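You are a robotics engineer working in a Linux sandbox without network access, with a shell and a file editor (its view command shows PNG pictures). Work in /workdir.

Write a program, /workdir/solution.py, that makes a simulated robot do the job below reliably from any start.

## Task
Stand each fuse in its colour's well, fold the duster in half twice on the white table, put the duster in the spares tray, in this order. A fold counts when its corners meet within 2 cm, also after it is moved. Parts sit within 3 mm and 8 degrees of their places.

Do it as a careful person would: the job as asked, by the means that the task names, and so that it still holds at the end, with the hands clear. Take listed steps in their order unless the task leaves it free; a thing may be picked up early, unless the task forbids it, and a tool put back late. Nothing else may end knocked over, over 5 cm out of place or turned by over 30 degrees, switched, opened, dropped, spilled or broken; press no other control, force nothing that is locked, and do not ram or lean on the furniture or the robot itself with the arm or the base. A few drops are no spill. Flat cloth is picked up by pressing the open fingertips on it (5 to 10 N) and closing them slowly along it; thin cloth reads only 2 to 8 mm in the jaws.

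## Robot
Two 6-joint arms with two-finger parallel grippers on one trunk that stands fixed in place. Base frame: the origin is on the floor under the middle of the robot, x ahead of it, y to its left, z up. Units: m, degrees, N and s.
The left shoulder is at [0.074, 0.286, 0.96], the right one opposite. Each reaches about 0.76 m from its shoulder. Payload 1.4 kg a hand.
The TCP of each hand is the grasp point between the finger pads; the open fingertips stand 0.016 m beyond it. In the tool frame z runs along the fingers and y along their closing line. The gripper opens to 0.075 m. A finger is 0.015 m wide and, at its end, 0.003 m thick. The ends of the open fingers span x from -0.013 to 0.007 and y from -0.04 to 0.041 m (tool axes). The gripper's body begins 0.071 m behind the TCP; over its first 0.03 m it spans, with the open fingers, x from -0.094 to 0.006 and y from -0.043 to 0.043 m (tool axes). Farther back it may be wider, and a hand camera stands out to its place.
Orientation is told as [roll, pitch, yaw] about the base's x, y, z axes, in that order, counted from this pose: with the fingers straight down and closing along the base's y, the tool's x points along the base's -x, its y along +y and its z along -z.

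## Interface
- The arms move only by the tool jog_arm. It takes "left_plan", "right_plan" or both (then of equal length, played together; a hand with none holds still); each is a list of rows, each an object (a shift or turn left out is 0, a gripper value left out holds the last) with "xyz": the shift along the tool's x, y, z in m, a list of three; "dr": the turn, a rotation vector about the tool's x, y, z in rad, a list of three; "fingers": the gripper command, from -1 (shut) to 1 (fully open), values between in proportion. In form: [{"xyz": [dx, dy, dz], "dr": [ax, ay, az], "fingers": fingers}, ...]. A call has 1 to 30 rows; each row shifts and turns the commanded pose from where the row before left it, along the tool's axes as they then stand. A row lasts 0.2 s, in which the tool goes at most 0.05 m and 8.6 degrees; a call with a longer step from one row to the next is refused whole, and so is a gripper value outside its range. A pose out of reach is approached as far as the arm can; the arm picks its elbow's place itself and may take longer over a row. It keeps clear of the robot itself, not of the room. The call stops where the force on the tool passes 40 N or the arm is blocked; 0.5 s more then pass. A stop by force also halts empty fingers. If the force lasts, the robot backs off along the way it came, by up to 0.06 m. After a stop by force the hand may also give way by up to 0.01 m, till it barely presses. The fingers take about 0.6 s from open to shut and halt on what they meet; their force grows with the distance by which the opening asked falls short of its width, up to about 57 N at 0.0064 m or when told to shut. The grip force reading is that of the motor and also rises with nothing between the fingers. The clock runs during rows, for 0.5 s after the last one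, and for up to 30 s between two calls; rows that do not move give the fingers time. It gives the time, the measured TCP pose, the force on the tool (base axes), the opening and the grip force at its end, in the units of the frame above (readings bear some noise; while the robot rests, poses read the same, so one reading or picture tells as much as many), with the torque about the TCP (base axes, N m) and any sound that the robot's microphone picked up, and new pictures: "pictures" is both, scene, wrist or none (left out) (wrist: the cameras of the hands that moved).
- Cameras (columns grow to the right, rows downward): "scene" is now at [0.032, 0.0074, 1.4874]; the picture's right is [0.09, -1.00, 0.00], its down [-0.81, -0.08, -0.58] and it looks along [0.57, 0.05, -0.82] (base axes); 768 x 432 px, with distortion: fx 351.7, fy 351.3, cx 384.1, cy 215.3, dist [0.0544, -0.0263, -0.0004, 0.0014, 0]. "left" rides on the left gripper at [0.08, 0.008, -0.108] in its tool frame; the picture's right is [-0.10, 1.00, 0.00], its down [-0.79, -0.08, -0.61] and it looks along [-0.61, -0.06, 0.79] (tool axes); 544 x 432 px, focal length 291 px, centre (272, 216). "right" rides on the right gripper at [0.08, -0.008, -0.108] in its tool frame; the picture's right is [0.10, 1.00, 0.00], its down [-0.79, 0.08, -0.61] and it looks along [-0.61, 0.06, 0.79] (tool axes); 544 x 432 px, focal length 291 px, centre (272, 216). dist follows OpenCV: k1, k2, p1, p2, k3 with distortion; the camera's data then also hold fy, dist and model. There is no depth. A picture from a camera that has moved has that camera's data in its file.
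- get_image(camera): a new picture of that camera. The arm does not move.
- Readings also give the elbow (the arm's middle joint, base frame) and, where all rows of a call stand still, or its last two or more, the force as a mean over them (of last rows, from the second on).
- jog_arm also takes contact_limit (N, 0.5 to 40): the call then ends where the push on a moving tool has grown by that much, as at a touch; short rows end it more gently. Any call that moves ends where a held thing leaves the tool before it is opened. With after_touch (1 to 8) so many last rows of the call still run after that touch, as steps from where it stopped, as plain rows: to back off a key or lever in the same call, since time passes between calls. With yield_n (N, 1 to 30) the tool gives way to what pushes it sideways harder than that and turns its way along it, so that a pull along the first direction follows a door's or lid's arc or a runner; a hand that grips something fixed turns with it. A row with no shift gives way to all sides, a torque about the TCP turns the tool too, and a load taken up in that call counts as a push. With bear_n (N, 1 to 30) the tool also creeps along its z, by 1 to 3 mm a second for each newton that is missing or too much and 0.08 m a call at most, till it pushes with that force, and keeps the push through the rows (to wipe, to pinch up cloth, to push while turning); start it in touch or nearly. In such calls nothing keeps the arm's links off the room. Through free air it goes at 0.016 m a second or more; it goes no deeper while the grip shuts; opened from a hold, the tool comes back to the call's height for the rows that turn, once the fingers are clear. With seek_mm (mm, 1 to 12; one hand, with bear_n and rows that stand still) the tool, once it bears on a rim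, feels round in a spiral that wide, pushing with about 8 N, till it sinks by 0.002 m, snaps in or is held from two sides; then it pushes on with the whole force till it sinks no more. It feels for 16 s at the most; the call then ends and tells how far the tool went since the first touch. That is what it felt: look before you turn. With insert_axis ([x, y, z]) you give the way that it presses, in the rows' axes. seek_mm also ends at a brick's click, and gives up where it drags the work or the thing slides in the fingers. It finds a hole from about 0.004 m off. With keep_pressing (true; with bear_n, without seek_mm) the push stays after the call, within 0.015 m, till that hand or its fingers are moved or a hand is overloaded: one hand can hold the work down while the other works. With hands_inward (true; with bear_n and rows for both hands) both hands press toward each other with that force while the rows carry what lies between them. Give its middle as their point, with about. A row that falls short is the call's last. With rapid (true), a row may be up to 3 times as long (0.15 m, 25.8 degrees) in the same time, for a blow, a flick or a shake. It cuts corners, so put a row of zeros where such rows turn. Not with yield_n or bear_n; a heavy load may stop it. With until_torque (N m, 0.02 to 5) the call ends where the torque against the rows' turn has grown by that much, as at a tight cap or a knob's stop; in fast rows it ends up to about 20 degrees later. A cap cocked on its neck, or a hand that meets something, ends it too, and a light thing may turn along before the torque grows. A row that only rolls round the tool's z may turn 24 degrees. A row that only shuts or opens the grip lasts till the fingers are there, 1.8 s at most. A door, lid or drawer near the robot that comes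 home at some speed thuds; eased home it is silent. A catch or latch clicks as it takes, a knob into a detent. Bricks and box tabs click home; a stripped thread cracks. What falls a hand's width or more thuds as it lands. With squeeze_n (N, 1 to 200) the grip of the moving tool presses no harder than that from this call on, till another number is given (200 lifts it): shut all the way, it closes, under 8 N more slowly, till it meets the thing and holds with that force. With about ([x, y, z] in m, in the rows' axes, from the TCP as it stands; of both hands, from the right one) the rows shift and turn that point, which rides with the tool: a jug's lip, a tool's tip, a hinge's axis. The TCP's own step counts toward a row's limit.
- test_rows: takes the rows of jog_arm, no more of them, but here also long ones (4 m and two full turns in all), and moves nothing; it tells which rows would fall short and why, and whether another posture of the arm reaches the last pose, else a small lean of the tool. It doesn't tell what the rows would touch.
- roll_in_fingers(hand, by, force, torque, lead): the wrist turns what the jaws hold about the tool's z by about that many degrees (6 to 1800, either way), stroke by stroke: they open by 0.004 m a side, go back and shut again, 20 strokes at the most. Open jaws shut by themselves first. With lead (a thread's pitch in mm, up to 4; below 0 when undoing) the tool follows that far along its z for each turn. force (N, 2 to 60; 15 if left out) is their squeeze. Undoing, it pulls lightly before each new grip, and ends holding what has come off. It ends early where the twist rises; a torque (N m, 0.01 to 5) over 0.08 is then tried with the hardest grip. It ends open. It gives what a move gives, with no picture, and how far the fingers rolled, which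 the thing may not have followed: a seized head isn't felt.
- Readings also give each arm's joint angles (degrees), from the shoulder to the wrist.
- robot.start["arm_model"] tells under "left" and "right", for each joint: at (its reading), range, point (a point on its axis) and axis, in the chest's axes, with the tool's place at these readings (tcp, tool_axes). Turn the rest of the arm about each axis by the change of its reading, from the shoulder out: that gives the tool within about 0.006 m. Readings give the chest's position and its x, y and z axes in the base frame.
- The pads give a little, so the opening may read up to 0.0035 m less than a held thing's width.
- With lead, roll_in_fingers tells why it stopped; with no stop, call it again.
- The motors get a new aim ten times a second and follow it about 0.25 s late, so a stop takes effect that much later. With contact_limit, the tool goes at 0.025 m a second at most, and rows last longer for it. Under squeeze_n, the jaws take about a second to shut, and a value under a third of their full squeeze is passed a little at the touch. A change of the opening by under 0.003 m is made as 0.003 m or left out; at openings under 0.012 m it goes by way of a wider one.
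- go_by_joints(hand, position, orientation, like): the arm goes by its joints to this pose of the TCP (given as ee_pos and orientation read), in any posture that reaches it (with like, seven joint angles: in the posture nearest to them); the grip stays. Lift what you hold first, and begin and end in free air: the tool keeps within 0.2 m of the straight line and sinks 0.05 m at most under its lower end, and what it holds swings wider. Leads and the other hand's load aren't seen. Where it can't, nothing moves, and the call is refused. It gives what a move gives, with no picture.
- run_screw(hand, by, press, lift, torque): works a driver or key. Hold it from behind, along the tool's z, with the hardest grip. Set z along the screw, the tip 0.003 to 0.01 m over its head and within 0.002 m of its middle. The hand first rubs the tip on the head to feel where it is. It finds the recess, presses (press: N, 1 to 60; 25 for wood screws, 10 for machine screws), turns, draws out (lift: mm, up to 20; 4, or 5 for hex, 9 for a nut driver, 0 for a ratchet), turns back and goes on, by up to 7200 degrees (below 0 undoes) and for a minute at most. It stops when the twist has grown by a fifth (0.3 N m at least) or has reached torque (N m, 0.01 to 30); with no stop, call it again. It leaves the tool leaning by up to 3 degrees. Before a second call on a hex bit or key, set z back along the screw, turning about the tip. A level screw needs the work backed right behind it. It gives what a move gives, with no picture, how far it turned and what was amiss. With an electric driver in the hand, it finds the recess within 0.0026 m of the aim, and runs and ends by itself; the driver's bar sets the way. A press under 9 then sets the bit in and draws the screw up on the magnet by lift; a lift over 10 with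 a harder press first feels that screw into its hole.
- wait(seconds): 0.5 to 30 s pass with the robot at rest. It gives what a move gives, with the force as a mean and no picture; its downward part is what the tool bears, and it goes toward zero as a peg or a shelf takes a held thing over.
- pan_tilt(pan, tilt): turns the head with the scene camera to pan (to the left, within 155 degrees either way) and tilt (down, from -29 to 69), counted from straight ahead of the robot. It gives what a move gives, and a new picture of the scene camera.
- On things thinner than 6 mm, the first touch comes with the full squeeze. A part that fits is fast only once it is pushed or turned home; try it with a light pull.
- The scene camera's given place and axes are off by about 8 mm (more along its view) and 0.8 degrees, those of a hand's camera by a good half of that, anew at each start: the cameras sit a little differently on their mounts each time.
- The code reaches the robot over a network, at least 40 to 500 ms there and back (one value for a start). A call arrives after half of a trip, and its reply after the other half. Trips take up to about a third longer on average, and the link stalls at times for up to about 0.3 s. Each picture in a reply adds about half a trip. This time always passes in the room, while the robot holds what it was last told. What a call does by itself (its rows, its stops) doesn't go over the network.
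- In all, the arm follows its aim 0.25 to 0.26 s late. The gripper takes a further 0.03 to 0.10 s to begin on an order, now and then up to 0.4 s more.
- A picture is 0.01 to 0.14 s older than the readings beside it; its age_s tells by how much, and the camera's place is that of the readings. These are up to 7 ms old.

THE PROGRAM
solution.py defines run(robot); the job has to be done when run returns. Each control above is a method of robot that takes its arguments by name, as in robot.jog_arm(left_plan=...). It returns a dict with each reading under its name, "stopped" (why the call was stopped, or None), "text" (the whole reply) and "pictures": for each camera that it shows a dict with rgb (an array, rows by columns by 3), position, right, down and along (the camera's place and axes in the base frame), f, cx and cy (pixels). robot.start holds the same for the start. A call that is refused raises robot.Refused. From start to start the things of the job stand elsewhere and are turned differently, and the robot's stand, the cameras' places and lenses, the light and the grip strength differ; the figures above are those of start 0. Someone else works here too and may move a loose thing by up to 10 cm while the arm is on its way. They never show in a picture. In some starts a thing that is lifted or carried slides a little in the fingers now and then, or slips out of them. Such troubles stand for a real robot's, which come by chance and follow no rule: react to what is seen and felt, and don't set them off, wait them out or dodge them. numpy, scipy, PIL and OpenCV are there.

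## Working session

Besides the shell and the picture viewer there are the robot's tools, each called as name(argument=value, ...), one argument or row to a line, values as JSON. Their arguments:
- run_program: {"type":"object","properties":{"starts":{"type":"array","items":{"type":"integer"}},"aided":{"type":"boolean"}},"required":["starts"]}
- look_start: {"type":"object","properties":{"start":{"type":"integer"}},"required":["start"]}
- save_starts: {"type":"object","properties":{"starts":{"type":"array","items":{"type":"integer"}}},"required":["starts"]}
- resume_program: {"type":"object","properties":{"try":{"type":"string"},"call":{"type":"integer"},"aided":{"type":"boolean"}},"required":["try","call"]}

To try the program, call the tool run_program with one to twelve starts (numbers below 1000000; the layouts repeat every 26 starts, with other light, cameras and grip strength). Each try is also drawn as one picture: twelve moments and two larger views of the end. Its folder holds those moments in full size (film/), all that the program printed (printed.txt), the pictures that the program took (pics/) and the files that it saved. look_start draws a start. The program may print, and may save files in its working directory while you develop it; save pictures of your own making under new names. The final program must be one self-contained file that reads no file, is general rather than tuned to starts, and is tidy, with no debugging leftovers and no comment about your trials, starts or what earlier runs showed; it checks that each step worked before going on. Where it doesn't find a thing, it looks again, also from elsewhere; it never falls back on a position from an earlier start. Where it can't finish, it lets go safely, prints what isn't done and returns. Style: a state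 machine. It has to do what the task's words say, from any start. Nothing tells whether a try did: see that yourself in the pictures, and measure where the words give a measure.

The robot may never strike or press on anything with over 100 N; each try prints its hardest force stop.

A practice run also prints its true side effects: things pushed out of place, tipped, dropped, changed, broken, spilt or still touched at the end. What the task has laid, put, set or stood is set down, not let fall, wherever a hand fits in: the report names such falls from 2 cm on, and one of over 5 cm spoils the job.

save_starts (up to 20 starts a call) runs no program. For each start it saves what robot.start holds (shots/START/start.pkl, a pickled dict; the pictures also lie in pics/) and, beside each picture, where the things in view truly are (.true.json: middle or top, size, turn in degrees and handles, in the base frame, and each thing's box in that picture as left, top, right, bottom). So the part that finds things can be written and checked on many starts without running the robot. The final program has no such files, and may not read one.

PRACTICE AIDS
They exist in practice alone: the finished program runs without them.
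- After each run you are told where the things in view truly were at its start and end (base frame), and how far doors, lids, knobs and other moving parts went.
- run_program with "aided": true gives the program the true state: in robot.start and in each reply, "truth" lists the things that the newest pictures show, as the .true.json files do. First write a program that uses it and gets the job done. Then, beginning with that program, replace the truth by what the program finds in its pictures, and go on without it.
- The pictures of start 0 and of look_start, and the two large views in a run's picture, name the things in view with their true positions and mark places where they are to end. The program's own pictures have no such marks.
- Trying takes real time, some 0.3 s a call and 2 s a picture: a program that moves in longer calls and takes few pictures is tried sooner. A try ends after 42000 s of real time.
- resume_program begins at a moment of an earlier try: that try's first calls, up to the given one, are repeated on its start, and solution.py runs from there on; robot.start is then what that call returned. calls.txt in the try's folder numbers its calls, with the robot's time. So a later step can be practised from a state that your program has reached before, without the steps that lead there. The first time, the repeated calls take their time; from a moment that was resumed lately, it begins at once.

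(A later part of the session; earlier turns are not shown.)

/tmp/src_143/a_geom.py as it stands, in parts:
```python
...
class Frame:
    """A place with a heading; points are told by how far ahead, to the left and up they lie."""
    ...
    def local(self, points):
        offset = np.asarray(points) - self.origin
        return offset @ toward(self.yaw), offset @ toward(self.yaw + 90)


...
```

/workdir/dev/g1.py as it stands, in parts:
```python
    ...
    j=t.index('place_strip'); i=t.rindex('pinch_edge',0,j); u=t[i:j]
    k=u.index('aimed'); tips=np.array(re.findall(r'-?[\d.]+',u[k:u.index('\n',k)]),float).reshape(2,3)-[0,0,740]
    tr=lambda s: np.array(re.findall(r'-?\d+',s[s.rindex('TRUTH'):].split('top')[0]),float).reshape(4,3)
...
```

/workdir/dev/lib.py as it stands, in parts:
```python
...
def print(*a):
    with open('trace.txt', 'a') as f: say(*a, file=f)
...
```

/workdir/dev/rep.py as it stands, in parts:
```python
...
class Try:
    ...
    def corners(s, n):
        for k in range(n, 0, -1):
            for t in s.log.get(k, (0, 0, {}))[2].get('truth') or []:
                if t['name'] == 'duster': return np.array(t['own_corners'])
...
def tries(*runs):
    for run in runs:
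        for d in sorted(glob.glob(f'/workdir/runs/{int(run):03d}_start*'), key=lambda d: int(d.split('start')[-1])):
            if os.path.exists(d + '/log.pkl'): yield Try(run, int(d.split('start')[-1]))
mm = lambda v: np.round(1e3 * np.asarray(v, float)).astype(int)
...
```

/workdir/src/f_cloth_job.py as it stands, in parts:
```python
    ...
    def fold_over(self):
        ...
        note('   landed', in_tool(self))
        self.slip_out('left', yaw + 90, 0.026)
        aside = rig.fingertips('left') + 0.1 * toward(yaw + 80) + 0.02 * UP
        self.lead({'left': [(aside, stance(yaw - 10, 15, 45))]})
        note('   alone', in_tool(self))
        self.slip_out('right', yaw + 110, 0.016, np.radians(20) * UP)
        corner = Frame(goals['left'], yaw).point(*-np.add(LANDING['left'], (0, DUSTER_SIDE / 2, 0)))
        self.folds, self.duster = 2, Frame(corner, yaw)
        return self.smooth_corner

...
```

View /tmp/a.png

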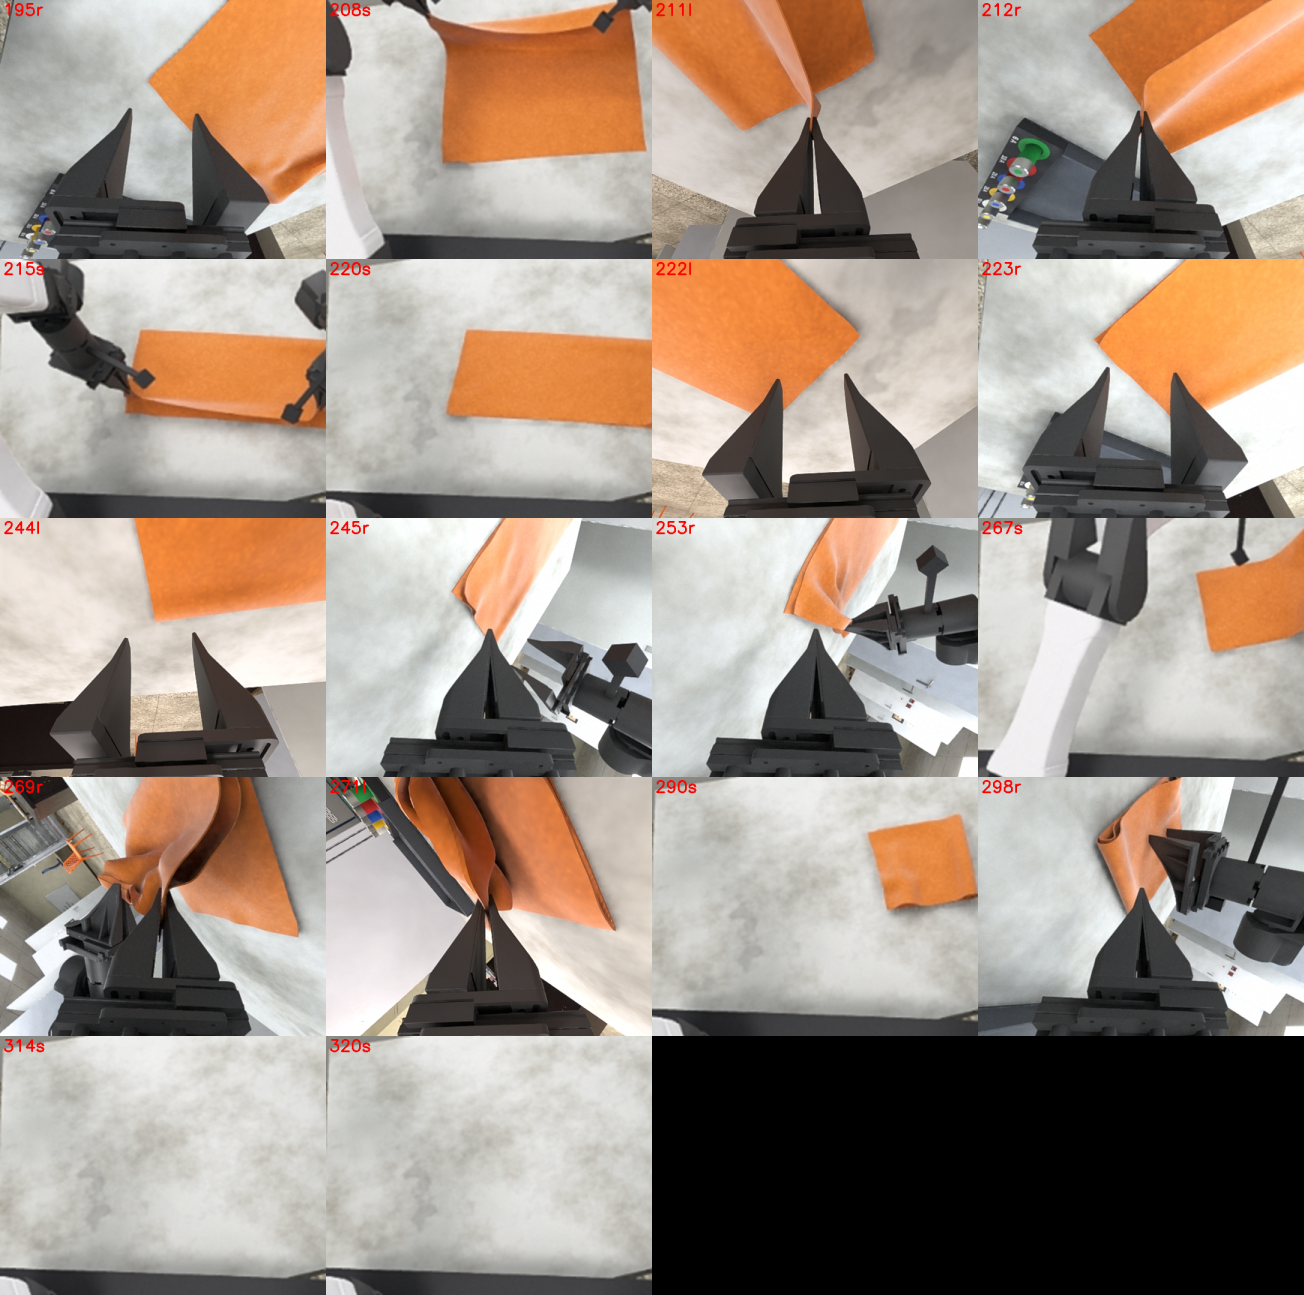

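```bash
cd /workdir && cat dev/f44.py; for r in 140 141 142; do python dev/f44.py $r; done | cut -c1-200; cat dev/wrap.py | head -120; cat dev/w1.py dev/w2.py dev/w3.py
```

```text
"""course of the first fold"""
exec(open('/workdir/dev/rep.py').read())
sp=lambda e: int(round(1e3*max(np.linalg.norm(a-b) for a in e for b in e)))
for T in tries(*sys.argv[1:]):
    out=[]
    for l in T.lines:
        m=re.match(r'#(\d+) t=\S+ (\w+)',l)
        if m and m[2] in ('spread','unfold','pinch_heap','drop_step','finish'): out.append(m[2][:6])
        if m and m[2] in ('place_strip','raise_end','take_corners'):
            E=T.corners(int(m[1])); y=heading(E[3]-E[2])-90; out.append(f"{m[2][:5]} L{mm(Frame(E[3],y).local(E[0])).tolist()} R{mm(Frame(E[2],y).local(E[1])).tolist()}".replace(', ',','))
        if m and m[2] in ('place_square','finish'): out.append(f'={sp(T.corners(int(m[1])))}')
        if l.startswith('taut'): out.append('t'+l.split()[1])
        if l.startswith('   Lc'): out.append('Lc'+l.split()[1])
        if l.startswith('   crease'): out.append('/'.join([str(mm(float(l.split()[2])))]+l.split()[3:]))
    print(T.start,*out)
1592 pinch_ spread t356 185/100/103 place L[-3,1] R[4,5] raise L[-3,0] R[2,6]
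1598 pinch_ spread t352 184/101/92 t353 185/100/97 place L[3,8] R[0,7] raise L[3,9] R[-3,10]
1603 pinch_ spread t351 173/84/90 t350 188/89/95 t351 187/100/102 place L[3,8] R[-1,12] raise L[3,5] R[-2,13]
1609 pinch_ spread t344 188/99/101 place L[7,10] R[1,10] raise L[6,9] R[-1,10]
1638 pinch_ spread t346 173/85/89 t347 187/101/102 place L[0,-4] R[3,6] raise L[-1,-3] R[2,7]
1646 pinch_ spread t356 188/100/93 t356 189/96/91 t356 188/99/101 place L[5,12] R[-3,10] raise L[5,12] R[-3,11]
1650 pinch_ spread t353 184/99/101 place L[4,9] R[-1,7] raise L[4,10] R[-2,8]
1652 pinch_ spread t355 185/98/95 place L[0,9] R[4,3] raise L[2,7] R[3,7]
1592 pinch_ spread t357 t356 t356 184/100/102 place L[-3,-6] R[6,-1] raise L[-4,-4] R[4,-2]
1598 pinch_ spread t353 184/102/94 place L[0,4] R[10,0] raise L[-1,3] R[8,4]
1603 pinch_ spread t350 184/88/99 t350 185/101/102 place L[-2,4] R[5,3] raise L[-1,3] R[3,6]
1609 pinch_ spread t348 183/101/101 place L[3,3] R[4,4] raise L[0,3] R[1,7]
1638 pinch_ spread t344 185/102/102 place L[6,6] R[2,12] raise L[4,5] R[0,12]
1646 pinch_ spread t351 t350 t349 t348 188/94/91 t349 t349 t349 t349 188/93/91 t349 t349 t349 t347 187/98/97 place L[-2,6] R[5,3] raise L[-2,4] R[4,6]
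1650 pinch_ spread t354 200/101/101 pinch_ drop_s pinch_ drop_s pinch_
1652 pinch_ spread spread t365 186/99/96 place L[-2,6] R[7,1] raise L[-2,5] R[6,4]
1665 pinch_ spread t355 190/100/101 place L[1,8] R[1,6] raise L[1,7] R[1,10] take_ L[2,7] R[4,12] =16 finish =14
1667 pinch_ spread t347 192/101/100 place L[-2,4] R[4,7] raise L[-2,4] R[2,7] take_ L[-2,4] R[3,8] =29 finish =6
1669 pinch_ spread t349 185/102/102 place L[5,1] R[4,6] raise L[1,2] R[5,8] take_ L[3,1] R[5,6] =12 finish =10
1671 pinch_ spread t352 184/99/100 place L[1,11] R[5,3] raise L[1,10] R[1,8] take_ L[2,10] R[2,11] =12 finish =12
1673 pinch_ spread t343 191/100/98 place L[-3,3] R[7,5] raise L[-2,3] R[6,8] take_ L[-2,3] R[7,5] =12 finish =7
1675 pinch_ spread t354 190/100/102 place L[1,9] R[5,1] raise L[1,7] R[3,4] take_ L[2,7] R[4,6] =20 finish =14
1677 pinch_ spread t345 188/102/103 place L[-6,3] R[4,9] raise L[-4,1] R[3,11] take_ L[-3,0] R[2,7] =14 finish =13
1679 pinch_ spread t347 189/101/101 place L[-2,7] R[5,7] raise L[0,6] R[5,7] take_ L[-1,6] R[4,10] =12 finish =10
1680 pinch_ spread t342 186/101/102 place L[-2,4] R[6,5] raise L[-2,4] R[3,7] take_ L[-2,2] R[7,7] drop_s place L[-3,2] R[-2,3] raise L[-2,3] R[-1,4] take_ L[-1,2] R[6,5] =13 finish =14
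1683 pinch_ spread t355 189/99/101 place L[1,7] R[3,5] raise L[2,8] R[-1,8] take_ L[3,9] R[2,9] =14 finish =13
1685 pinch_ spread t347 186/102/98 place L[0,6] R[6,2] raise L[0,5] R[3,5] take_ L[0,5] R[4,7] =11 finish =10
1687 pinch_ spread t339 186/100/102 place L[5,3] R[3,7] raise L[0,5] R[0,7] take_ L[0,6] R[3,8] =12 finish =12


# ---- development wrapper
import pickle, base64, time, zlib, traceback
np.set_printoptions(precision=4, suppress=True, linewidth=200)
def _fmt(a):
    if isinstance(a, (float, np.floating)): return '%.4g' % a
    if isinstance(a, np.ndarray): return '[' + ' '.join(_fmt(x) if a.ndim > 1 else '%g' % round(float(x), 4) for x in a) + ']'
    if isinstance(a, dict): return '{' + ', '.join(f'{k}: {_fmt(v)}' for k, v in a.items()) + '}'
    if isinstance(a, (list, tuple)): return '(' + ', '.join(_fmt(v) for v in a) + ')'
    return str(a)
def note(*a):
    with open('trace.txt', 'a') as f: f.write(' '.join(_fmt(x) for x in a) + '\n')
TRUTH = {}
def in_tool(job):
    if 'duster' not in TRUTH: return ''
    c = np.array(TRUTH['duster']['own_corners']); b = job.place.yaw; M = np.array([toward(b), toward(b + 90), UP])
    return 'rel tips ' + _fmt(np.round(1e3 * (c[1:3] - job.rig.fingertips('right')) @ M.T))
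def far_tip(job, jaws, tip=None):
    b = job.place.yaw; M = np.array([toward(b), toward(b + 90), UP])
    if tip is None:
        v = job.rig.look('right')
        if job.folds == 2: return ''
        tip = Outline(v, at_level(job.place.point(0.02, 0.02), job.felt['right'] + LAYER), 0.1, 0.001).farthest(b - 135).tip
    if 'duster' not in TRUTH: return ''
    c = np.array(TRUTH['duster']['own_corners'])[2]; low = job.rig.fingertips('right') - job.rig.pose('right')[1][:, 1] * (job.rig.opening('right') + 0.0046) / 2
    return 'seen-true ' + _fmt(np.round(1e3 * M @ (tip - c))) + (' true-tip ' + _fmt(np.round(1e3 * M @ (c - low))) if jaws else '')
LAST = [None]
def truth_note(b):
    if LAST[0] == TRUTH['duster']['own_corners']: return
    LAST[0] = TRUTH['duster']['own_corners']
    t = TRUTH['duster']; c = np.array(t['own_corners']); M = np.array([toward(b), toward(b + 90), UP])
    rel = lambda i, j: np.round(1e3 * M @ (c[i] - c[j])).astype(int)
    note('TRUTH', np.round(1e3 * (c - [0, 0, 0.74])).astype(int), 'top', round(1e3 * (t.get('top_z') - 0.74)), '| 0-3', rel(0, 3), '1-2', rel(1, 2), '2-3', rel(2, 3), 'spread', round(1e3 * max(np.linalg.norm(a - b) for a in c for b in c)))
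def peek(job, cams):
    for c in cams: job.rig.look(c)
    return ''
class Spy:
    def __init__(s, robot, n=0):
        s._r, s.n, s.start, s.Refused, s.log, s.rig = robot, n, robot.start, robot.Refused, {}, None
        for t in robot.start.get('truth') or []: TRUTH[t['name']] = t
    def __getattr__(s, name):
        def call(**kw):
            s.n += 1
            r = getattr(s._r, name)(**kw)
            for c, p in (r.get('pictures') or {}).items(): cv2.imwrite(f'p{s.n:03d}{c[0]}.png', p['rgb'][:, :, ::-1]); note(f'  #{s.n} pic {c}')
            for t in r.get('truth') or []:
                TRUTH[t['name']] = t
                if t['name'] == 'duster' and s.job.place: truth_note(s.job.place.yaw if s.job.folds else s.job.bench.yaw)
            s.log[s.n] = (name, kw, {k: ({c: {a: b for a, b in p.items() if a != 'rgb'} for c, p in v.items()} if k == 'pictures' else v) for k, v in r.items()})
            extra = [l[:170] for l in r['text'].split('\n') if l and not any(l.startswith(k) for k in ('clock', 'left_', 'right_', 'chest', 'head', 'left joints', 'right joints'))]
            if name == 'jog_arm' and extra: note(f'  #{s.n} !', *extra)
            return r
        return call
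def run(robot):
    call, blob = RESUME[min(RESUME, key=lambda t: abs(t - robot.start['clock']))] if RESUME else (0, '')
    spy = Spy(robot, call); job = spy.job = Job(spy); state = 'find_tray'
    if 'TABLE' in globals():
        import os, re
        m = re.search(r'start(\d+)', os.getcwd()); v = TABLE[int(m[1]) // 26 % len(TABLE) if m else int(os.environ.get('V', 0))]; globals().update(v); note('variant', v)
    if RESUME:
        state, saved, rig = _load(blob)
        job.__dict__.update(saved); job.rig.__dict__.update(rig)
    state = START_STATE or state
    def traced(f):
        def g():
            note(f"#{spy.n} t={job.rig.reply['clock']:.0f} {f.__name__}")
            with open('states.txt', 'a') as out: out.write(f'{spy.n} {f.__name__} ' + _dump((f.__name__, {k: v for k, v in job.__dict__.items() if k != 'rig' and not callable(v)}, {k: v for k, v in job.rig.__dict__.items() if k not in ('robot', 'reply')})) + f" {job.rig.reply['clock']}\n")
            if f.__name__ == STOP_STATE: return None
            nxt = f()
            return nxt and traced(nxt)
        return g
    try: job.run(traced(getattr(job, state)))
    except Exception as e: note(traceback.format_exc()); print('CRASH', repr(e)[:200])
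    finally: pickle.dump(spy.log, open('log.pkl', 'wb'))
import io
class _P(pickle.Pickler):
    def persistent_id(s, o):
        return o.__name__ if isinstance(o, type) and globals().get(o.__name__) is o and o.__module__ == Job.__module__ else None
    def reducer_override(s, o):
        return NotImplemented
class _U(pickle.Unpickler):
    def persistent_load(s, name): return globals()[name]
def _dump(x):
    b = io.BytesIO(); _P(b, 2).dump(x); return base64.b64encode(zlib.compress(b.getvalue())).decode()
def _load(text): return _U(io.BytesIO(zlib.decompress(base64.b64decode(text)))).load()

def show(job):
    """Close view of the far left corner from the far left side, and one from the head."""
    rig, end = job.rig, job.duster
    rig.travel({'left': within_reach('left', *tips_at(end.point(0.15, 0.165, 0.07), tool(end.yaw)))}, job.level(0.07), opening=0)
    rig.look('left')
    return ''
def survey_fuses(self): return self.choose_places
Job.survey_fuses = survey_fuses
def pinch_heap(self, old=Job.pinch_heap): return old(self) if self.tries['pick the duster up'] < 3 and not self.tries['make the second fold'] else None
Job.pinch_heap = pinch_heap
def place_strip(self, old=Job.place_strip): return old(self) if self.tries['make the second fold'] < 2 else None
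Job.place_strip = place_strip
def place_square(self, old=Job.place_square): return old(self) if self.tries['put the duster in the tray'] < 2 and self.tray.clearance(self.duster.origin) > 0 else None
Job.place_square = place_square
TABLE = [dict()]
def drop_step(self, old=Job.drop_step): return old(self) if self.folds < 2 else None
Job.drop_step = drop_step
def pinch_heap(self, old=Job.pinch_heap): return old(self) if self.tries['pick the duster up'] < 3 and not self.tries['make the second fold'] else None
Job.pinch_heap = pinch_heap
def place_strip(self, old=Job.place_strip): return old(self) if self.tries['make the second fold'] < 2 else None
Job.place_strip = place_strip
def place_square(self, old=Job.place_square): return old(self) if self.tries['put the duster in the tray'] < 2 and self.tray.clearance(self.duster.origin) > 0 else None
Job.place_square = place_square
TABLE = [dict()]
def drop_step(self, old=Job.drop_step): return old(self) if self.folds < 2 else None
Job.drop_step = drop_step
TABLE = [dict(EDGE_INSET={'left': 0.026, 'right': 0.008}), dict(EDGE_TURN=dict(left=16,right=-16), EDGE_PINCH=dict(left=0.045,right=0.04), EDGE_INSET={'left': 0.026, 'right': 0.018})]
```

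```bash
cd /workdir && cat dev/rep.py | head -50; cat > dev/f60.py <<'E'
"""signed offsets of corners 0,1,2 from 3 on the table and in the tray"""
exec(open('/workdir/dev/rep.py').read())
A={'smooth_corner':[], 'place_square':[],'stow':[],'finish':[]}
for T in tries(*sys.argv[1:]):
    out=[]
    for l in T.lines:
        m=re.match(r'#(\d+) t=\S+ (\w+)',l)
        if m and m[2] in A:
            E=T.corners(int(m[1])); y=12
            d=np.array([[*Frame(E[3],y).local(E[i]),E[i][2]-E[3][2]] for i in (0,1,2)]); A[m[2]].append(d)
            if m[2] in('place_square','finish'): out.append(m[2][:5]+str(mm(d).tolist()).replace(' ',''))
        if l.startswith('   left') or l.startswith('   edge') or l.startswith('   near [') : out.append(l.split()[0][0]+str(np.round(1e3*np.array(re.findall(r'-?[\d.]+',l),float)).astype(int).tolist()).replace(' ',''))
    print(T.start,*out)
for k,v in A.items(): print(k,len(v),mm(np.median(v,0)).tolist(),np.round(1e3*np.std(v,0),1).tolist())
E
python dev/f60.py 138 142
```

```text
"""Offline access to a try: T = Try(run, start); T.view(n), T.corners(n), T.tips(hand, n), T.job(state)"""
import glob, re, pickle, sys, os
src = ''.join(open(f).read() for f in sorted(glob.glob('/workdir/src/[a-y]_*.py'))) + open('/workdir/dev/wrap.py').read()
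exec(src, globals())
def note(*a): pass
class Try:
    def __init__(s, run, start):
        s.d = f'/workdir/runs/{int(run):03d}_start{start}'; s.start = start; s.run = run
        s.log = pickle.load(open(s.d + '/log.pkl', 'rb')); s.trace = open(s.d + '/trace.txt').read(); s.lines = s.trace.split('\n')
        s.states = [l.split() for l in open(s.d + '/states.txt')]
        s.rig = Rig.__new__(Rig); s.rig.__dict__.update(_load(s.states[-1][2])[2])
    def job(s, name, k=0):
        j = Job.__new__(Job); j.__dict__.update(_load([r for r in s.states if r[1] == name][k][2])[1]); j.rig = s.rig; return j
    def at(s, n):
        r = {}
        for k in range(max(1, n - 6), n + 1): r.update(s.log.get(k, (0, 0, {}))[2])
        s.rig.reply = r; return s.rig
    def view(s, n):
        (c, p), = s.log[n][2]['pictures'].items()
        v = View({**p, 'rgb': cv2.imread(f'{s.d}/p{n:03d}{c[0]}.png')[:, :, ::-1].copy()}); rig = s.at(n)
        return v.moved(rig.head_errors[:3], rig.head_errors[3:]) if c == 'scene' else rig.models[c].true_view(v, *rig.reading(c))
    def corners(s, n):
        for k in range(n, 0, -1):
            for t in s.log.get(k, (0, 0, {}))[2].get('truth') or []:
                if t['name'] == 'duster': return np.array(t['own_corners'])
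    def pics(s, pattern, cam='', nth=0):
        """Pictures before and after the line."""
        i = [i for i, l in enumerate(s.lines) if re.search(pattern, l)][nth]
        P = [(j, int(m[1])) for j, l in enumerate(s.lines) for m in [re.match(r'\s*#(\d+) pic ' + cam, l)] if m]
        return [n for j, n in P if j < i], [n for j, n in P if j > i]
def tries(*runs):
    for run in runs:
        for d in sorted(glob.glob(f'/workdir/runs/{int(run):03d}_start*'), key=lambda d: int(d.split('start')[-1])):
            if os.path.exists(d + '/log.pkl'): yield Try(run, int(d.split('start')[-1]))
mm = lambda v: np.round(1e3 * np.asarray(v, float)).astype(int)
def mosaic(ims, cols, scale=1, path='/tmp/a.png'):
    h, w = max(i.shape[0] for i in ims), max(i.shape[1] for i in ims); out = np.zeros((h * -(-len(ims) // cols), w * cols, 3), np.uint8)
    for k, im in enumerate(ims): out[k // cols * h:k // cols * h + im.shape[0], k % cols * w:k % cols * w + im.shape[1]] = im
    cv2.imwrite(path, cv2.resize(out[:, :, ::-1], None, fx=scale, fy=scale, interpolation=cv2.INTER_AREA if scale < 1 else cv2.INTER_CUBIC))
1638 l[45,-10] e[140,1] place[[-25,-21,2],[-23,-11,0],[-37,-33,3]] finis[[-25,-14,1],[-24,-9,2],[-39,-29,5]]
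1640 l[45,-7] e[140,6] place[[-1,-2,1],[-4,4,2],[-7,-8,11]] finis[[0,-1,2],[-1,7,3],[-8,-4,10]]
1642 l[45,-1] e[140,1] place[[-3,-3,1],[1,3,1],[-4,-5,7]] finis[[-1,-1,2],[-1,1,3],[-3,-5,15]]
1644 l[45,-2] e[140,4] place[[-3,1,2],[-2,-12,3],[-5,-9,5]] finis[[-1,1,2],[-3,0,2],[-6,0,4]]
1646
1648 l[45,-3] e[140,4326,-5000] place[[-2,2,2],[4,4,3],[0,-1,6]] finis[[0,4,2],[3,5,2],[0,-1,7]]
1650 l[45,15] e[140,-4] place[[0,0,5],[19,9,3],[-2,-7,7]] finis[[0,0,3],[14,6,3],[-8,-10,7]]
1652 l[45,9] e[140,8] place[[-4,1,2],[5,1,3],[-14,-26,25]] finis[[-2,2,2],[4,3,2],[-9,1,11]]
1655 l[45,-7] e[140,-3] place[[-1,1,2],[3,-3,3],[-1,-7,6]] finis[[0,-1,2],[0,0,3],[-6,-7,6]]
1656 l[45,10] e[140,-2] place[[-3,2,2],[-7,0,2],[-11,-3,10]] finis[[-1,-1,1],[-6,1,3],[-9,-2,9]]
1660 l[45,-6] e[140,9] place[[-5,2,2],[-2,13,3],[-5,4,6]] finis[[-2,2,2],[0,7,3],[0,0,5]]
1662 l[45,-1] e[140,-1] place[[0,0,2],[-3,3,3],[-1,-2,5]] finis[[0,0,2],[-6,3,3],[-6,-1,5]]
1665 l[45,2] e[140,-1] place[[2,7,1],[3,-9,3],[0,-7,5]] finis[[3,3,1],[0,-3,3],[-3,-4,11]]
1667 l[45,4] e[140,-2] place[[-1,3,2],[-1,-21,18],[-2,-3,10]] finis[[0,3,1],[-2,4,3],[-3,3,5]]
1669 l[45,1] e[140,4] place[[1,2,2],[4,6,2],[4,5,10]] finis[[1,2,1],[2,5,3],[2,3,10]]
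1671 l[45,-2] e[140,-3] place[[0,9,2],[1,4,3],[0,6,10]] finis[[4,4,1],[2,2,2],[1,-3,10]]
1673 l[45,7] e[140,-4] place[[-2,2,2],[-1,-10,3],[-3,-4,5]] finis[[-1,4,2],[-2,0,3],[-5,2,5]]
1675 l[45,-6] e[140,-1] place[[1,7,1],[4,20,0],[0,13,8]] finis[[2,2,1],[5,13,1],[-1,7,6]]
1677 l[45,-3] e[140,6] place[[-1,-1,1],[2,12,-3],[-2,6,4]] finis[[-1,-3,1],[5,9,0],[2,6,4]]
1679 l[45,4] e[140,0] place[[-1,5,1],[1,8,3],[-2,6,10]] finis[[1,3,2],[0,5,3],[-1,4,9]]
1680 l[45,2] e[140,-4] place[[-1,1,2],[-6,-2,1],[-9,-8,3]] finis[[-1,0,2],[-9,-1,1],[-12,-7,3]]
1683 l[45,6] e[140,2] place[[4,7,1],[11,8,2],[8,7,10]] finis[[4,5,2],[10,5,2],[8,2,10]]
1685 l[45,3] e[140,-15] place[[1,5,2],[1,-6,3],[3,-3,9]] finis[[-1,2,2],[1,2,3],[0,1,10]]
1687 l[45,-1] e[140,-7] place[[-1,5,2],[7,6,3],[4,0,11]] finis[[1,4,2],[7,5,2],[4,-1,11]]
smooth_corner 23 [[-1, 2, 2], [1, 2, 3], [-2, -3, 8]] [[4.8, 6.2, 0.7], [7.1, 9.2, 3.5], [7.8, 10.8, 3.9]]
place_square 23 [[-1, 2, 2], [1, 3, 3], [-2, -3, 7]] [[5.3, 5.7, 0.8], [7.5, 9.2, 3.6], [8.4, 10.0, 4.4]]
stow 23 [[-2, 2, 2], [0, 3, 3], [-2, -2, 7]] [[5.6, 5.6, 0.8], [7.5, 7.7, 4.3], [9.0, 9.8, 5.1]]
finish 23 [[0, 2, 2], [0, 3, 3], [-3, -1, 7]] [[5.5, 3.8, 0.5], [7.2, 4.4, 0.8], [8.7, 7.1, 3.0]]
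```

```bash
cd /workdir && cat > dev/f61.py <<'E'
"""what explains the final offset of the second fold"""
exec(open('/workdir/dev/rep.py').read())
rows=[]
num=lambda s: np.array(re.findall(r'-?[\d.]+(?:e-?\d+)?',s),float)
for T in tries(*sys.argv[1:]):
    r={}
    st=None
    for l in T.lines:
        m=re.match(r'#(\d+) t=\S+ (\w+)',l)
        if m: st=m[2]; n=int(m[1])
        m2=re.match(r'\s*#(\d+) pic',l)
        if m2: n=int(m2[1])
        if m and st in('finish','take_corners'):
            E=T.corners(n); y=12 if st=='finish' else 15
            r[st]=1e3*np.array([Frame(E[3],y).local(E[i]) for i in (0,1,2)])
        if st=='take_corners' and l.startswith('   closed') and 'rel tips' in l: r['closed']=num(l.split('rel tips')[1]).reshape(2,3)
        if l.startswith('   stack'): r['stack']=num(l.split('rel tips')[1]).reshape(2,3)
        if l.startswith('   landed'): r['landed']=num(l.split('rel tips')[1]).reshape(2,3)
        if st=='fold_over' and l.startswith('   aimed'):
            tip=num(l.split('right:')[1])[:3]/1e3; E=T.corners(n); r['aim']=1e3*np.array(Frame(E[3],15).local(tip)); r['aim0']=1e3*np.array(Frame(E[0],15).local(tip))
            r['aimL']=1e3*np.array(Frame(E[3],15).local(num(l.split('left:')[1])[:3]/1e3))
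    if len(r)<8: continue
    f=r['finish']; off=(f[1]+f[2]-f[0])/2
    if np.abs(r['take_corners'][0]).max()>15: continue
    rows.append([*off,*r['closed'][:,:2].mean(0),*r['landed'][:,:2].mean(0),*(r['aim']+r['aim0'])/2,*r['aimL']])
    print(T.run,T.start,np.round(rows[-1]).astype(int).tolist())
R=np.array(rows); print(R.mean(0).round(1),R.std(0).round(1))
names='offx offy clx cly lax lay aimx aimy Lx Ly'.split()
for t,cols in ((0,[2]),(0,[6]),(0,[2,6]),(0,[4,6]),(1,[3]),(1,[7]),(1,[3,7]),(1,[5,7]),(1,[3,7,9])):
    X=np.c_[R[:,cols],np.ones(len(R))]; b=np.linalg.lstsq(X,R[:,t],rcond=None)[0]; print(names[t],[names[c] for c in cols],b.round(2),(R[:,t]-X@b).std().round(1))
E
python dev/f61.py 127 128 129 130 133 135 136 138 142 | tail -75
```

```text
128 1461 [-4, -2, -17, -25, -10, 8, 23, -41, 135, -51]
128 2000 [-3, -2, -9, -20, -7, 21, 19, -37, 131, -50]
128 2010 [-5, -5, -21, -24, -20, 11, 32, -29, 142, -45]
128 2015 [1, 3, -14, -38, -10, 13, 29, -29, 139, -44]
128 2024 [-8, 1, -4, -33, -4, 24, 21, -34, 130, -50]
128 2030 [-4, 2, -2, -40, -2, 26, 19, -39, 124, -45]
128 2043 [-11, 1, -4, -36, -2, 21, 19, -29, 131, -41]
128 2054 [-2, 2, -6, -27, -4, 16, 21, -36, 127, -49]
128 2065 [-2, 1, -12, -21, -13, 36, 29, -42, 137, -52]
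128 2074 [-3, -1, -22, -14, -19, 20, 31, -40, 140, -52]
128 2077 [4, 4, -9, -22, -8, 32, 27, -40, 137, -54]
138 1640 [-4, 2, -4, -32, -5, 30, 19, -39, 128, -36]
138 1642 [-1, -2, -22, -24, -20, 24, 38, -38, 144, -50]
138 1644 [-4, -1, -15, -44, -12, 10, 27, -28, 135, -31]
138 1648 [2, 0, -22, -19, -20, 36, 43, -44, 144, -53]
138 1650 [3, -2, 8, -40, 11, 16, 21, -28, 125, -55]
138 1652 [-2, 1, -18, -20, -14, 0, 25, -33, 128, -52]
138 1655 [-3, -3, -14, -20, -14, 29, 35, -42, 131, -58]
138 1656 [-7, 0, -10, -36, -6, 8, 21, -30, 129, -45]
138 1660 [1, 2, -12, -29, -9, 22, 27, -36, 130, -48]
138 1662 [-6, 1, 0, -37, 2, 23, 24, -32, 123, -50]
142 1665 [-3, -6, -32, -16, -28, 19, 46, -39, 146, -50]
142 1667 [-2, 1, -32, -15, -26, 12, 40, -38, 142, -60]
142 1669 [1, 3, -12, -30, -6, 16, 24, -37, 135, -56]
142 1671 [0, -3, -10, -26, -11, 35, 27, -39, 136, -47]
142 1673 [-3, -1, -12, -26, -8, 20, 27, -37, 133, -55]
142 1675 [1, 10, -12, -17, -13, 40, 32, -45, 136, -58]
142 1677 [4, 9, -10, -42, -10, 27, 29, -32, 133, -39]
142 1679 [-1, 3, -12, -32, -9, 14, 25, -27, 133, -42]
142 1680 [-10, -4, 2, -26, 0, 30, 19, -39, 127, -46]
142 1683 [7, 1, -36, -21, -30, 14, 51, -39, 161, -47]
142 1685 [1, 0, -18, -22, -12, 24, 29, -41, 131, -74]
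142 1687 [5, 0, -10, -24, -8, 27, 31, -40, 140, -58]
[ -1.8   0.5 -12.9 -27.2 -10.5  21.3  28.1 -36.3 134.7 -49.7] [4.1 3.2 9.4 8.2 8.5 9.2 8.  5.  7.5 7.6]
offx ['clx'] [-0.13 -3.5 ] 3.9
offx ['aimx'] [ 0.25 -8.87] 3.5
offx ['clx', 'aimx'] [  0.19   0.45 -11.93] 3.4
offx ['lax', 'aimx'] [  0.33   0.56 -14.12] 3.3
offy ['cly'] [-0.09 -1.99] 3.1
offy ['aimy'] [0.   0.53] 3.2
offy ['cly', 'aimy'] [ -0.18  -0.2  -11.78] 3.0
offy ['lay', 'aimy'] [0.12 0.13 2.91] 3.1
offy ['cly', 'aimy', 'Ly'] [ -0.19  -0.19  -0.03 -13.2 ] 3.0
```

```bash
cd /workdir && grep -n get_image runs/143_start1697/calls.txt | sed -n 28,46p | tr '\n' ';'; grep get_image runs/143_start1700/calls.txt | tail -12 | tr '\n' ';'
```

```text
106:106 176.5 s get_image;108:108 180.7 s get_image;113:113 191.1 s get_image;123:123 206.5 s get_image;124:124 207.3 s get_image;126:126 212.4 s get_image;127:127 212.6 s get_image;139:139 245.7 s get_image;145:145 259.6 s get_image;147:147 265.2 s get_image;148:148 265.3 s get_image;161:161 290.5 s get_image;166:166 302.5 s get_image;171:171 314.2 s get_image;176:176 326.3 s get_image;179:179 331.3 s get_image;180:180 331.5 s get_image;182:182 332.9 s get_image;183:183 333.0 s get_image;192 395.5 s get_image;193 395.9 s get_image;212 438.3 s get_image;213 438.7 s get_image;221 454.0 s get_image;234 481.0 s get_image;236 484.8 s get_image;238 487.7 s get_image;256 529.6 s get_image;264 549.4 s get_image;279 584.3 s get_image;285 595.5 s get_image;
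```

```bash
cd /workdir && ls runs/131_start*/ -d | head -3; ls runs/143_start1700 | head; grep -h "^LANDING" /tmp/src_*/e_job.py /tmp/solution_*.py | uniq -c; ls -d /tmp/src_*; for r in $(seq 100 142); do f=$(ls runs/${r}_start*/solution.py 2>/dev/null | head -1); [ -n "$f" ] && echo $r $(grep -c "finish$" runs/${r}_start*/trace.txt 2>/dev/null | grep -vc ":0") $(grep -h "^LANDING" $f); done | awk '$2>0'
```

```text
runs/131_start1544/
runs/131_start1545/
runs/131_start1546/
calls.txt
film
film.png
pics
printed.txt
solution.py
      1 LANDING = {'left': (-0.022, -0.042), 'right': (0.028, -0.06)}
      1 LANDING = {'left': (-0.026, -0.046), 'right': (0.018, -0.064)}
      1 LANDING = {'left': (-0.026, -0.04), 'right': (0.028, -0.022)}
      1 LANDING, LAND_SPAN, SLIP = (0.038, -0.022), 0.104, 130
      1 LANDING, LAND_SPAN, SLIP = (0.039, -0.03), 0.104, 110
      1 LANDING, LAND_SPAN, SLIP = (0.039, -0.033), 0.104, 110
      1 LANDING, LAND_SPAN, SLIP = (0.039, -0.038), 0.104, 110
      1 LANDING, LAND_SPAN, LAND_LEFT, SLIP = (0.037, -0.035), 0.104, -0.046, 110
      1 LANDING, LAND_SPAN, LAND_LEFT, SLIP = (0.039, -0.031), 0.106, -0.044, 110
      1 LANDING, LAND_SPAN, LAND_LEFT, SLIP = (0.042, -0.039), 0.108, -0.046, 110
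      4 LANDING, LAND_SPAN, LAND_LEFT, SLIP = (0.042, -0.040), 0.108, -0.046, 110
      1 LANDING = {'left': (0.148, -0.058, 0.031), 'right': (0.04, -0.043, 0.022)}
      1 LANDING = {'left': (0.148, -0.057, 0.031), 'right': (0.04, -0.043, 0.022)}
      1 LANDING = {'left': (0.144, -0.057, 0.031), 'right': (0.036, -0.043, 0.022)}
     10 LANDING = {'left': (0.144, -0.053, 0.031), 'right': (0.036, -0.043, 0.022)}
      1 LANDING = {'left': (0.144, -0.057, 0.031), 'right': (0.036, -0.043, 0.022)}
      2 LANDING = {'left': (0.144, -0.053, 0.031), 'right': (0.036, -0.043, 0.022)}
/tmp/src_036
/tmp/src_037
/tmp/src_038
/tmp/src_050
/tmp/src_051
/tmp/src_052
/tmp/src_053
/tmp/src_062
/tmp/src_063
/tmp/src_065
/tmp/src_067
/tmp/src_069
/tmp/src_070
/tmp/src_074
/tmp/src_077
/tmp/src_081
/tmp/src_083
/tmp/src_099
/tmp/src_116
/tmp/src_120
/tmp/src_128
/tmp/src_129
/tmp/src_131
/tmp/src_132
/tmp/src_137
/tmp/src_140
/tmp/src_142
/tmp/src_143
101 1 LANDING = {'left': (0.144, -0.057, 0.031), 'right': (0.036, -0.043, 0.022)}
102 1 LANDING = {'left': (0.144, -0.057, 0.031), 'right': (0.036, -0.043, 0.022)}
103 1 LANDING = {'left': (0.144, -0.057, 0.031), 'right': (0.036, -0.043, 0.022)}
104 1 LANDING = {'left': (0.144, -0.057, 0.031), 'right': (0.036, -0.043, 0.022)}
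105 1 LANDING = {'left': (0.144, -0.057, 0.031), 'right': (0.036, -0.043, 0.022)}
106 1 LANDING = {'left': (0.144, -0.057, 0.031), 'right': (0.036, -0.043, 0.022)}
107 1 LANDING = {'left': (0.144, -0.057, 0.031), 'right': (0.036, -0.043, 0.022)}
108 1 LANDING = {'left': (0.144, -0.057, 0.031), 'right': (0.036, -0.043, 0.022)}
109 1 LANDING = {'left': (0.144, -0.057, 0.031), 'right': (0.036, -0.043, 0.022)}
110 1 LANDING = {'left': (0.144, -0.057, 0.031), 'right': (0.036, -0.043, 0.022)}
111 1 LANDING = {'left': (0.144, -0.057, 0.031), 'right': (0.036, -0.043, 0.022)}
112 1 LANDING = {'left': (0.144, -0.057, 0.031), 'right': (0.036, -0.043, 0.022)}
113 1 LANDING = {'left': (0.144, -0.057, 0.031), 'right': (0.036, -0.043, 0.022)}
114 1 LANDING = {'left': (0.144, -0.057, 0.031), 'right': (0.036, -0.043, 0.022)}
115 1 LANDING = {'left': (0.144, -0.057, 0.031), 'right': (0.036, -0.043, 0.022)}
116 11 LANDING = {'left': (0.144, -0.053, 0.031), 'right': (0.036, -0.043, 0.022)}
120 11 LANDING = {'left': (0.144, -0.053, 0.031), 'right': (0.036, -0.043, 0.022)}
122 11 LANDING = {'left': (0.144, -0.053, 0.031), 'right': (0.036, -0.043, 0.022)}
128 12 LANDING = {'left': (0.144, -0.053, 0.031), 'right': (0.036, -0.043, 0.022)}
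129 1 LANDING = {'left': (0.144, -0.053, 0.031), 'right': (0.036, -0.043, 0.022)}
130 1 LANDING = {'left': (0.144, -0.053, 0.031), 'right': (0.036, -0.043, 0.022)}
132 6 LANDING = {'left': (0.144, -0.053, 0.031), 'right': (0.036, -0.043, 0.022)}
137 12 LANDING = {'left': (0.144, -0.053, 0.031), 'right': (0.036, -0.043, 0.022)}
138 11 LANDING = {'left': (0.144, -0.053, 0.031), 'right': (0.036, -0.043, 0.022)}
142 12 LANDING = {'left': (0.144, -0.053, 0.031), 'right': (0.036, -0.043, 0.022)}
```

```bash
cd /workdir && python dev/f61.py 116 120 122 128 132 137 138 142 > /tmp/o.txt; tail -10 /tmp/o.txt; head -n -10 /tmp/o.txt | python -c "
import sys,ast
R=[(l.split()[0],l.split()[1],ast.literal_eval(l[l.index('['):])) for l in sys.stdin]
R.sort(key=lambda r:r[2][1]); print(len(R),[r[2][1] for r in R])
for r in R[:6]+R[-9:]: print(r)
print(sorted(r[2][0] for r in R))"
```

```text
[ -1.5   1.  -13.6 -26.5 -11.4  23.   29.  -36.9 134.4 -51.1] [6.4 5.5 9.2 8.2 8.2 9.2 9.1 5.8 8.3 8.1]
offx ['clx'] [-0.02 -1.7 ] 6.3
offx ['aimx'] [  0.34 -11.29] 5.6
offx ['clx', 'aimx'] [  0.56   0.77 -16.15] 4.4
offx ['lax', 'aimx'] [  0.71   0.84 -17.64] 4.2
offy ['cly'] [-0.05 -0.24] 5.5
offy ['aimy'] [-0.06 -1.18] 5.5
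offy ['cly', 'aimy'] [-0.13 -0.18 -9.24] 5.4
offy ['lay', 'aimy'] [0.19 0.14 1.86] 5.3
offy ['cly', 'aimy', 'Ly'] [ -0.14  -0.11  -0.09 -11.2 ] 5.4
77 [-24, -12, -6, -5, -5, -5, -4, -4, -4, -3, -3, -3, -2, -2, -2, -2, -2, -2, -2, -2, -1, -1, -1, -1, -1, -1, 0, 0, 0, 0, 0, 0, 0, 0, 0, 0, 0, 0, 0, 1, 1, 1, 1, 1, 1, 1, 1, 1, 1, 2, 2, 2, 2, 2, 2, 3, 3, 3, 3, 3, 3, 3, 4, 4, 5, 6, 6, 7, 7, 8, 9, 9, 10, 10, 10, 14, 21]
('122', '1456', [1, -24, -4, -30, -4, 22, 20, -36, 129, -43])
('137', '1602', [4, -12, -14, -18, -15, 26, 34, -41, 136, -47])
('142', '1665', [-3, -6, -32, -16, -28, 19, 46, -39, 146, -50])
('122', '1458', [-9, -5, -4, -27, -2, 23, 13, -33, 120, -54])
('128', '2010', [-5, -5, -21, -24, -20, 11, 32, -29, 142, -45])
('132', '1564', [-5, -5, -18, -34, -16, 22, 31, -29, 137, -49])
('137', '1608', [1, 7, -4, -36, -4, 22, 25, -33, 130, -51])
('116', '1277', [9, 8, -28, -24, -22, 20, 49, -40, 144, -64])
('137', '1611', [4, 9, -12, -17, -10, 36, 28, -49, 134, -71])
('142', '1677', [4, 9, -10, -42, -10, 27, 29, -32, 133, -39])
('122', '1463', [-3, 10, -4, -33, -4, 34, 27, -34, 126, -52])
('137', '1610', [6, 10, -5, -34, -2, 21, 21, -34, 132, -56])
('142', '1675', [1, 10, -12, -17, -13, 40, 32, -45, 136, -58])
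('137', '1603', [23, 14, 8, -24, 2, 41, 40, -41, 132, -42])
('122', '1464', [1, 21, -23, -28, -22, 18, 46, -35, 141, -50])
[-32, -15, -11, -10, -10, -9, -9, -8, -8, -7, -7, -7, -6, -6, -6, -5, -5, -4, -4, -4, -4, -4, -4, -3, -3, -3, -3, -3, -3, -3, -2, -2, -2, -2, -2, -2, -1, -1, -1, -1, -1, -1, 0, 0, 0, 0, 1, 1, 1, 1, 1, 1, 1, 1, 1, 1, 1, 2, 2, 2, 2, 2, 3, 3, 4, 4, 4, 4, 4, 4, 5, 5, 6, 6, 7, 9, 23]
```

```bash
cd /workdir && cat > dev/f62.py <<'E'
"""offset (left) of corners 1,2 from the mean of 0,3 by stage"""
exec(open('/workdir/dev/rep.py').read())
rows=[]
for T in tries(*sys.argv[1:]):
    out=[];last=None
    for l in T.lines:
        m=re.match(r'#(\d+) t=\S+ (\w+)',l)
        if m and m[2] in ('smooth_corner','place_square','take_square','stow','finish'):
            E=T.corners(int(m[1])); F=Frame((E[3]+E[0])/2,12)
            d=[mm(F.local(E[i])[1]) for i in (1,2)]; out.append(f"{m[2][:2]}({d[0]},{d[1]}|{mm(E[2][2]-E[3][2])})"); last=(m[2],np.mean(d))
    if last and last[0]=='finish': rows.append((last[1],T.run,T.start,*out))
rows.sort()
for r in rows[:7]+rows[-16:]: print(*r)
E
python dev/f62.py 116 120 122 128 132 137 138 142
```

```text
-24.0 122 1456 sm(-12,-7|11) pl(-11,-7|9) ta(-10,-7|11) ta(-10,-7|11) ta(-10,-7|10) st(-9,-5|8) fi(-17,-31|-8)
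-12.0 128 2036 sm(-33,-24|11) pl(-32,-23|10) ta(-28,-19|14) st(-25,-17|10) fi(-13,-11|9)
-12.0 137 1602 sm(-12,-10|5) pl(-13,-11|5) ta(-13,-11|5) st(-12,-11|5) fi(-13,-11|5)
-12.0 138 1638 sm(0,-21|5) pl(0,-22|3) ta(1,-21|3) st(2,-20|3) fi(-2,-22|5)
-5.5 142 1665 sm(-12,-10|5) pl(-12,-10|5) ta(-12,-10|5) st(-11,-10|5) fi(-5,-6|11)
-4.5 122 1458 sm(-7,-5|9) pl(-6,-5|10) ta(-7,-6|10) st(-7,-5|10) fi(-5,-4|11)
-4.5 128 2010 sm(-18,-14|4) pl(-18,-15|5) ta(-17,-13|4) st(-17,-13|4) fi(-2,-7|11)
4.5 137 1601 sm(10,5|10) pl(10,5|11) ta(10,5|11) st(9,5|11) fi(6,3|10)
5.0 132 1565 sm(-1,-4|3) pl(0,-5|3) ta(1,-4|4) st(1,-4|2) fi(8,2|3)
6.0 132 1582 sm(-9,5|6) pl(-6,6|7) ta(-9,6|6) st(-8,5|3) fi(2,10|6)
6.5 137 1606 sm(9,6|4) pl(10,7|4) ta(9,6|4) st(10,7|4) fi(7,6|5)
7.0 132 1569 sm(0,0|11) pl(1,1|8) ta(2,1|8) st(1,0|8) fi(8,6|3)
7.5 116 1275 sm(14,5|6) pl(14,5|6) ta(15,6|6) ta(14,6|6) st(14,5|6) fi(10,5|6)
7.5 137 1608 sm(13,7|5) pl(13,8|6) ta(14,6|6) st(13,7|6) fi(9,6|7)
8.5 116 1277 sm(11,8|4) pl(10,8|4) ta(9,7|4) st(9,7|4) fi(9,8|4)
9.0 137 1611 sm(9,8|5) pl(9,8|5) ta(10,9|6) st(10,8|5) fi(10,8|5)
9.0 142 1677 sm(13,8|4) pl(12,7|4) ta(12,7|6) st(13,7|5) fi(11,7|4)
9.5 132 1561 sm(20,19|-2) pl(19,19|-2) ta(19,20|-3) st(19,19|-3) fi(10,9|2)
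9.5 137 1610 sm(13,12|3) pl(13,10|3) ta(14,11|3) st(14,11|3) fi(10,9|3)
9.5 142 1675 sm(16,9|8) pl(16,10|8) ta(16,10|8) st(15,9|7) fi(13,6|6)
10.5 122 1463 sm(12,9|8) pl(13,9|8) ta(13,9|9) st(12,9|8) fi(12,9|8)
14.0 137 1603 sm(6,1|28) pl(24,7|6) ta(23,5|6) st(23,5|6) fi(23,5|6)
20.5 122 1464 sm(-14,-4|4) pl(-13,-2|3) ta(-8,1|4) st(-7,2|2) fi(21,20|4)
```

```bash
cd /workdir && python - <<'E'
import cv2,numpy as np,glob
ims=[]
def crop(f,s=4):
    im=cv2.imread(f); h=cv2.cvtColor(im,cv2.COLOR_BGR2HSV); m=((h[...,0]>5)&(h[...,0]<20)&(h[...,1]>150)&(h[...,2]>120)).astype(np.uint8)
    n,l,st,c=cv2.connectedComponentsWithStats(m); k=1+st[1:,4].argmax(); x,y=c[k].astype(int)
    return cv2.resize(im[y-54:y+54,x-68:x+68],None,fx=s,fy=s,interpolation=cv2.INTER_CUBIC)
d='runs/143_start1700/pics/'
ims=[crop(d+'290_scene.png'),cv2.imread(d+'298_right.png'),crop(d+'314_scene.png'),crop(d+'320_scene.png'),cv2.imread(d+'269_right.png'),cv2.imread(d+'271_left.png')]
cv2.imwrite('/tmp/a.png',np.vstack([np.hstack(ims[:3]),np.hstack(ims[3:])]))
E
```

```text
(no output)
```

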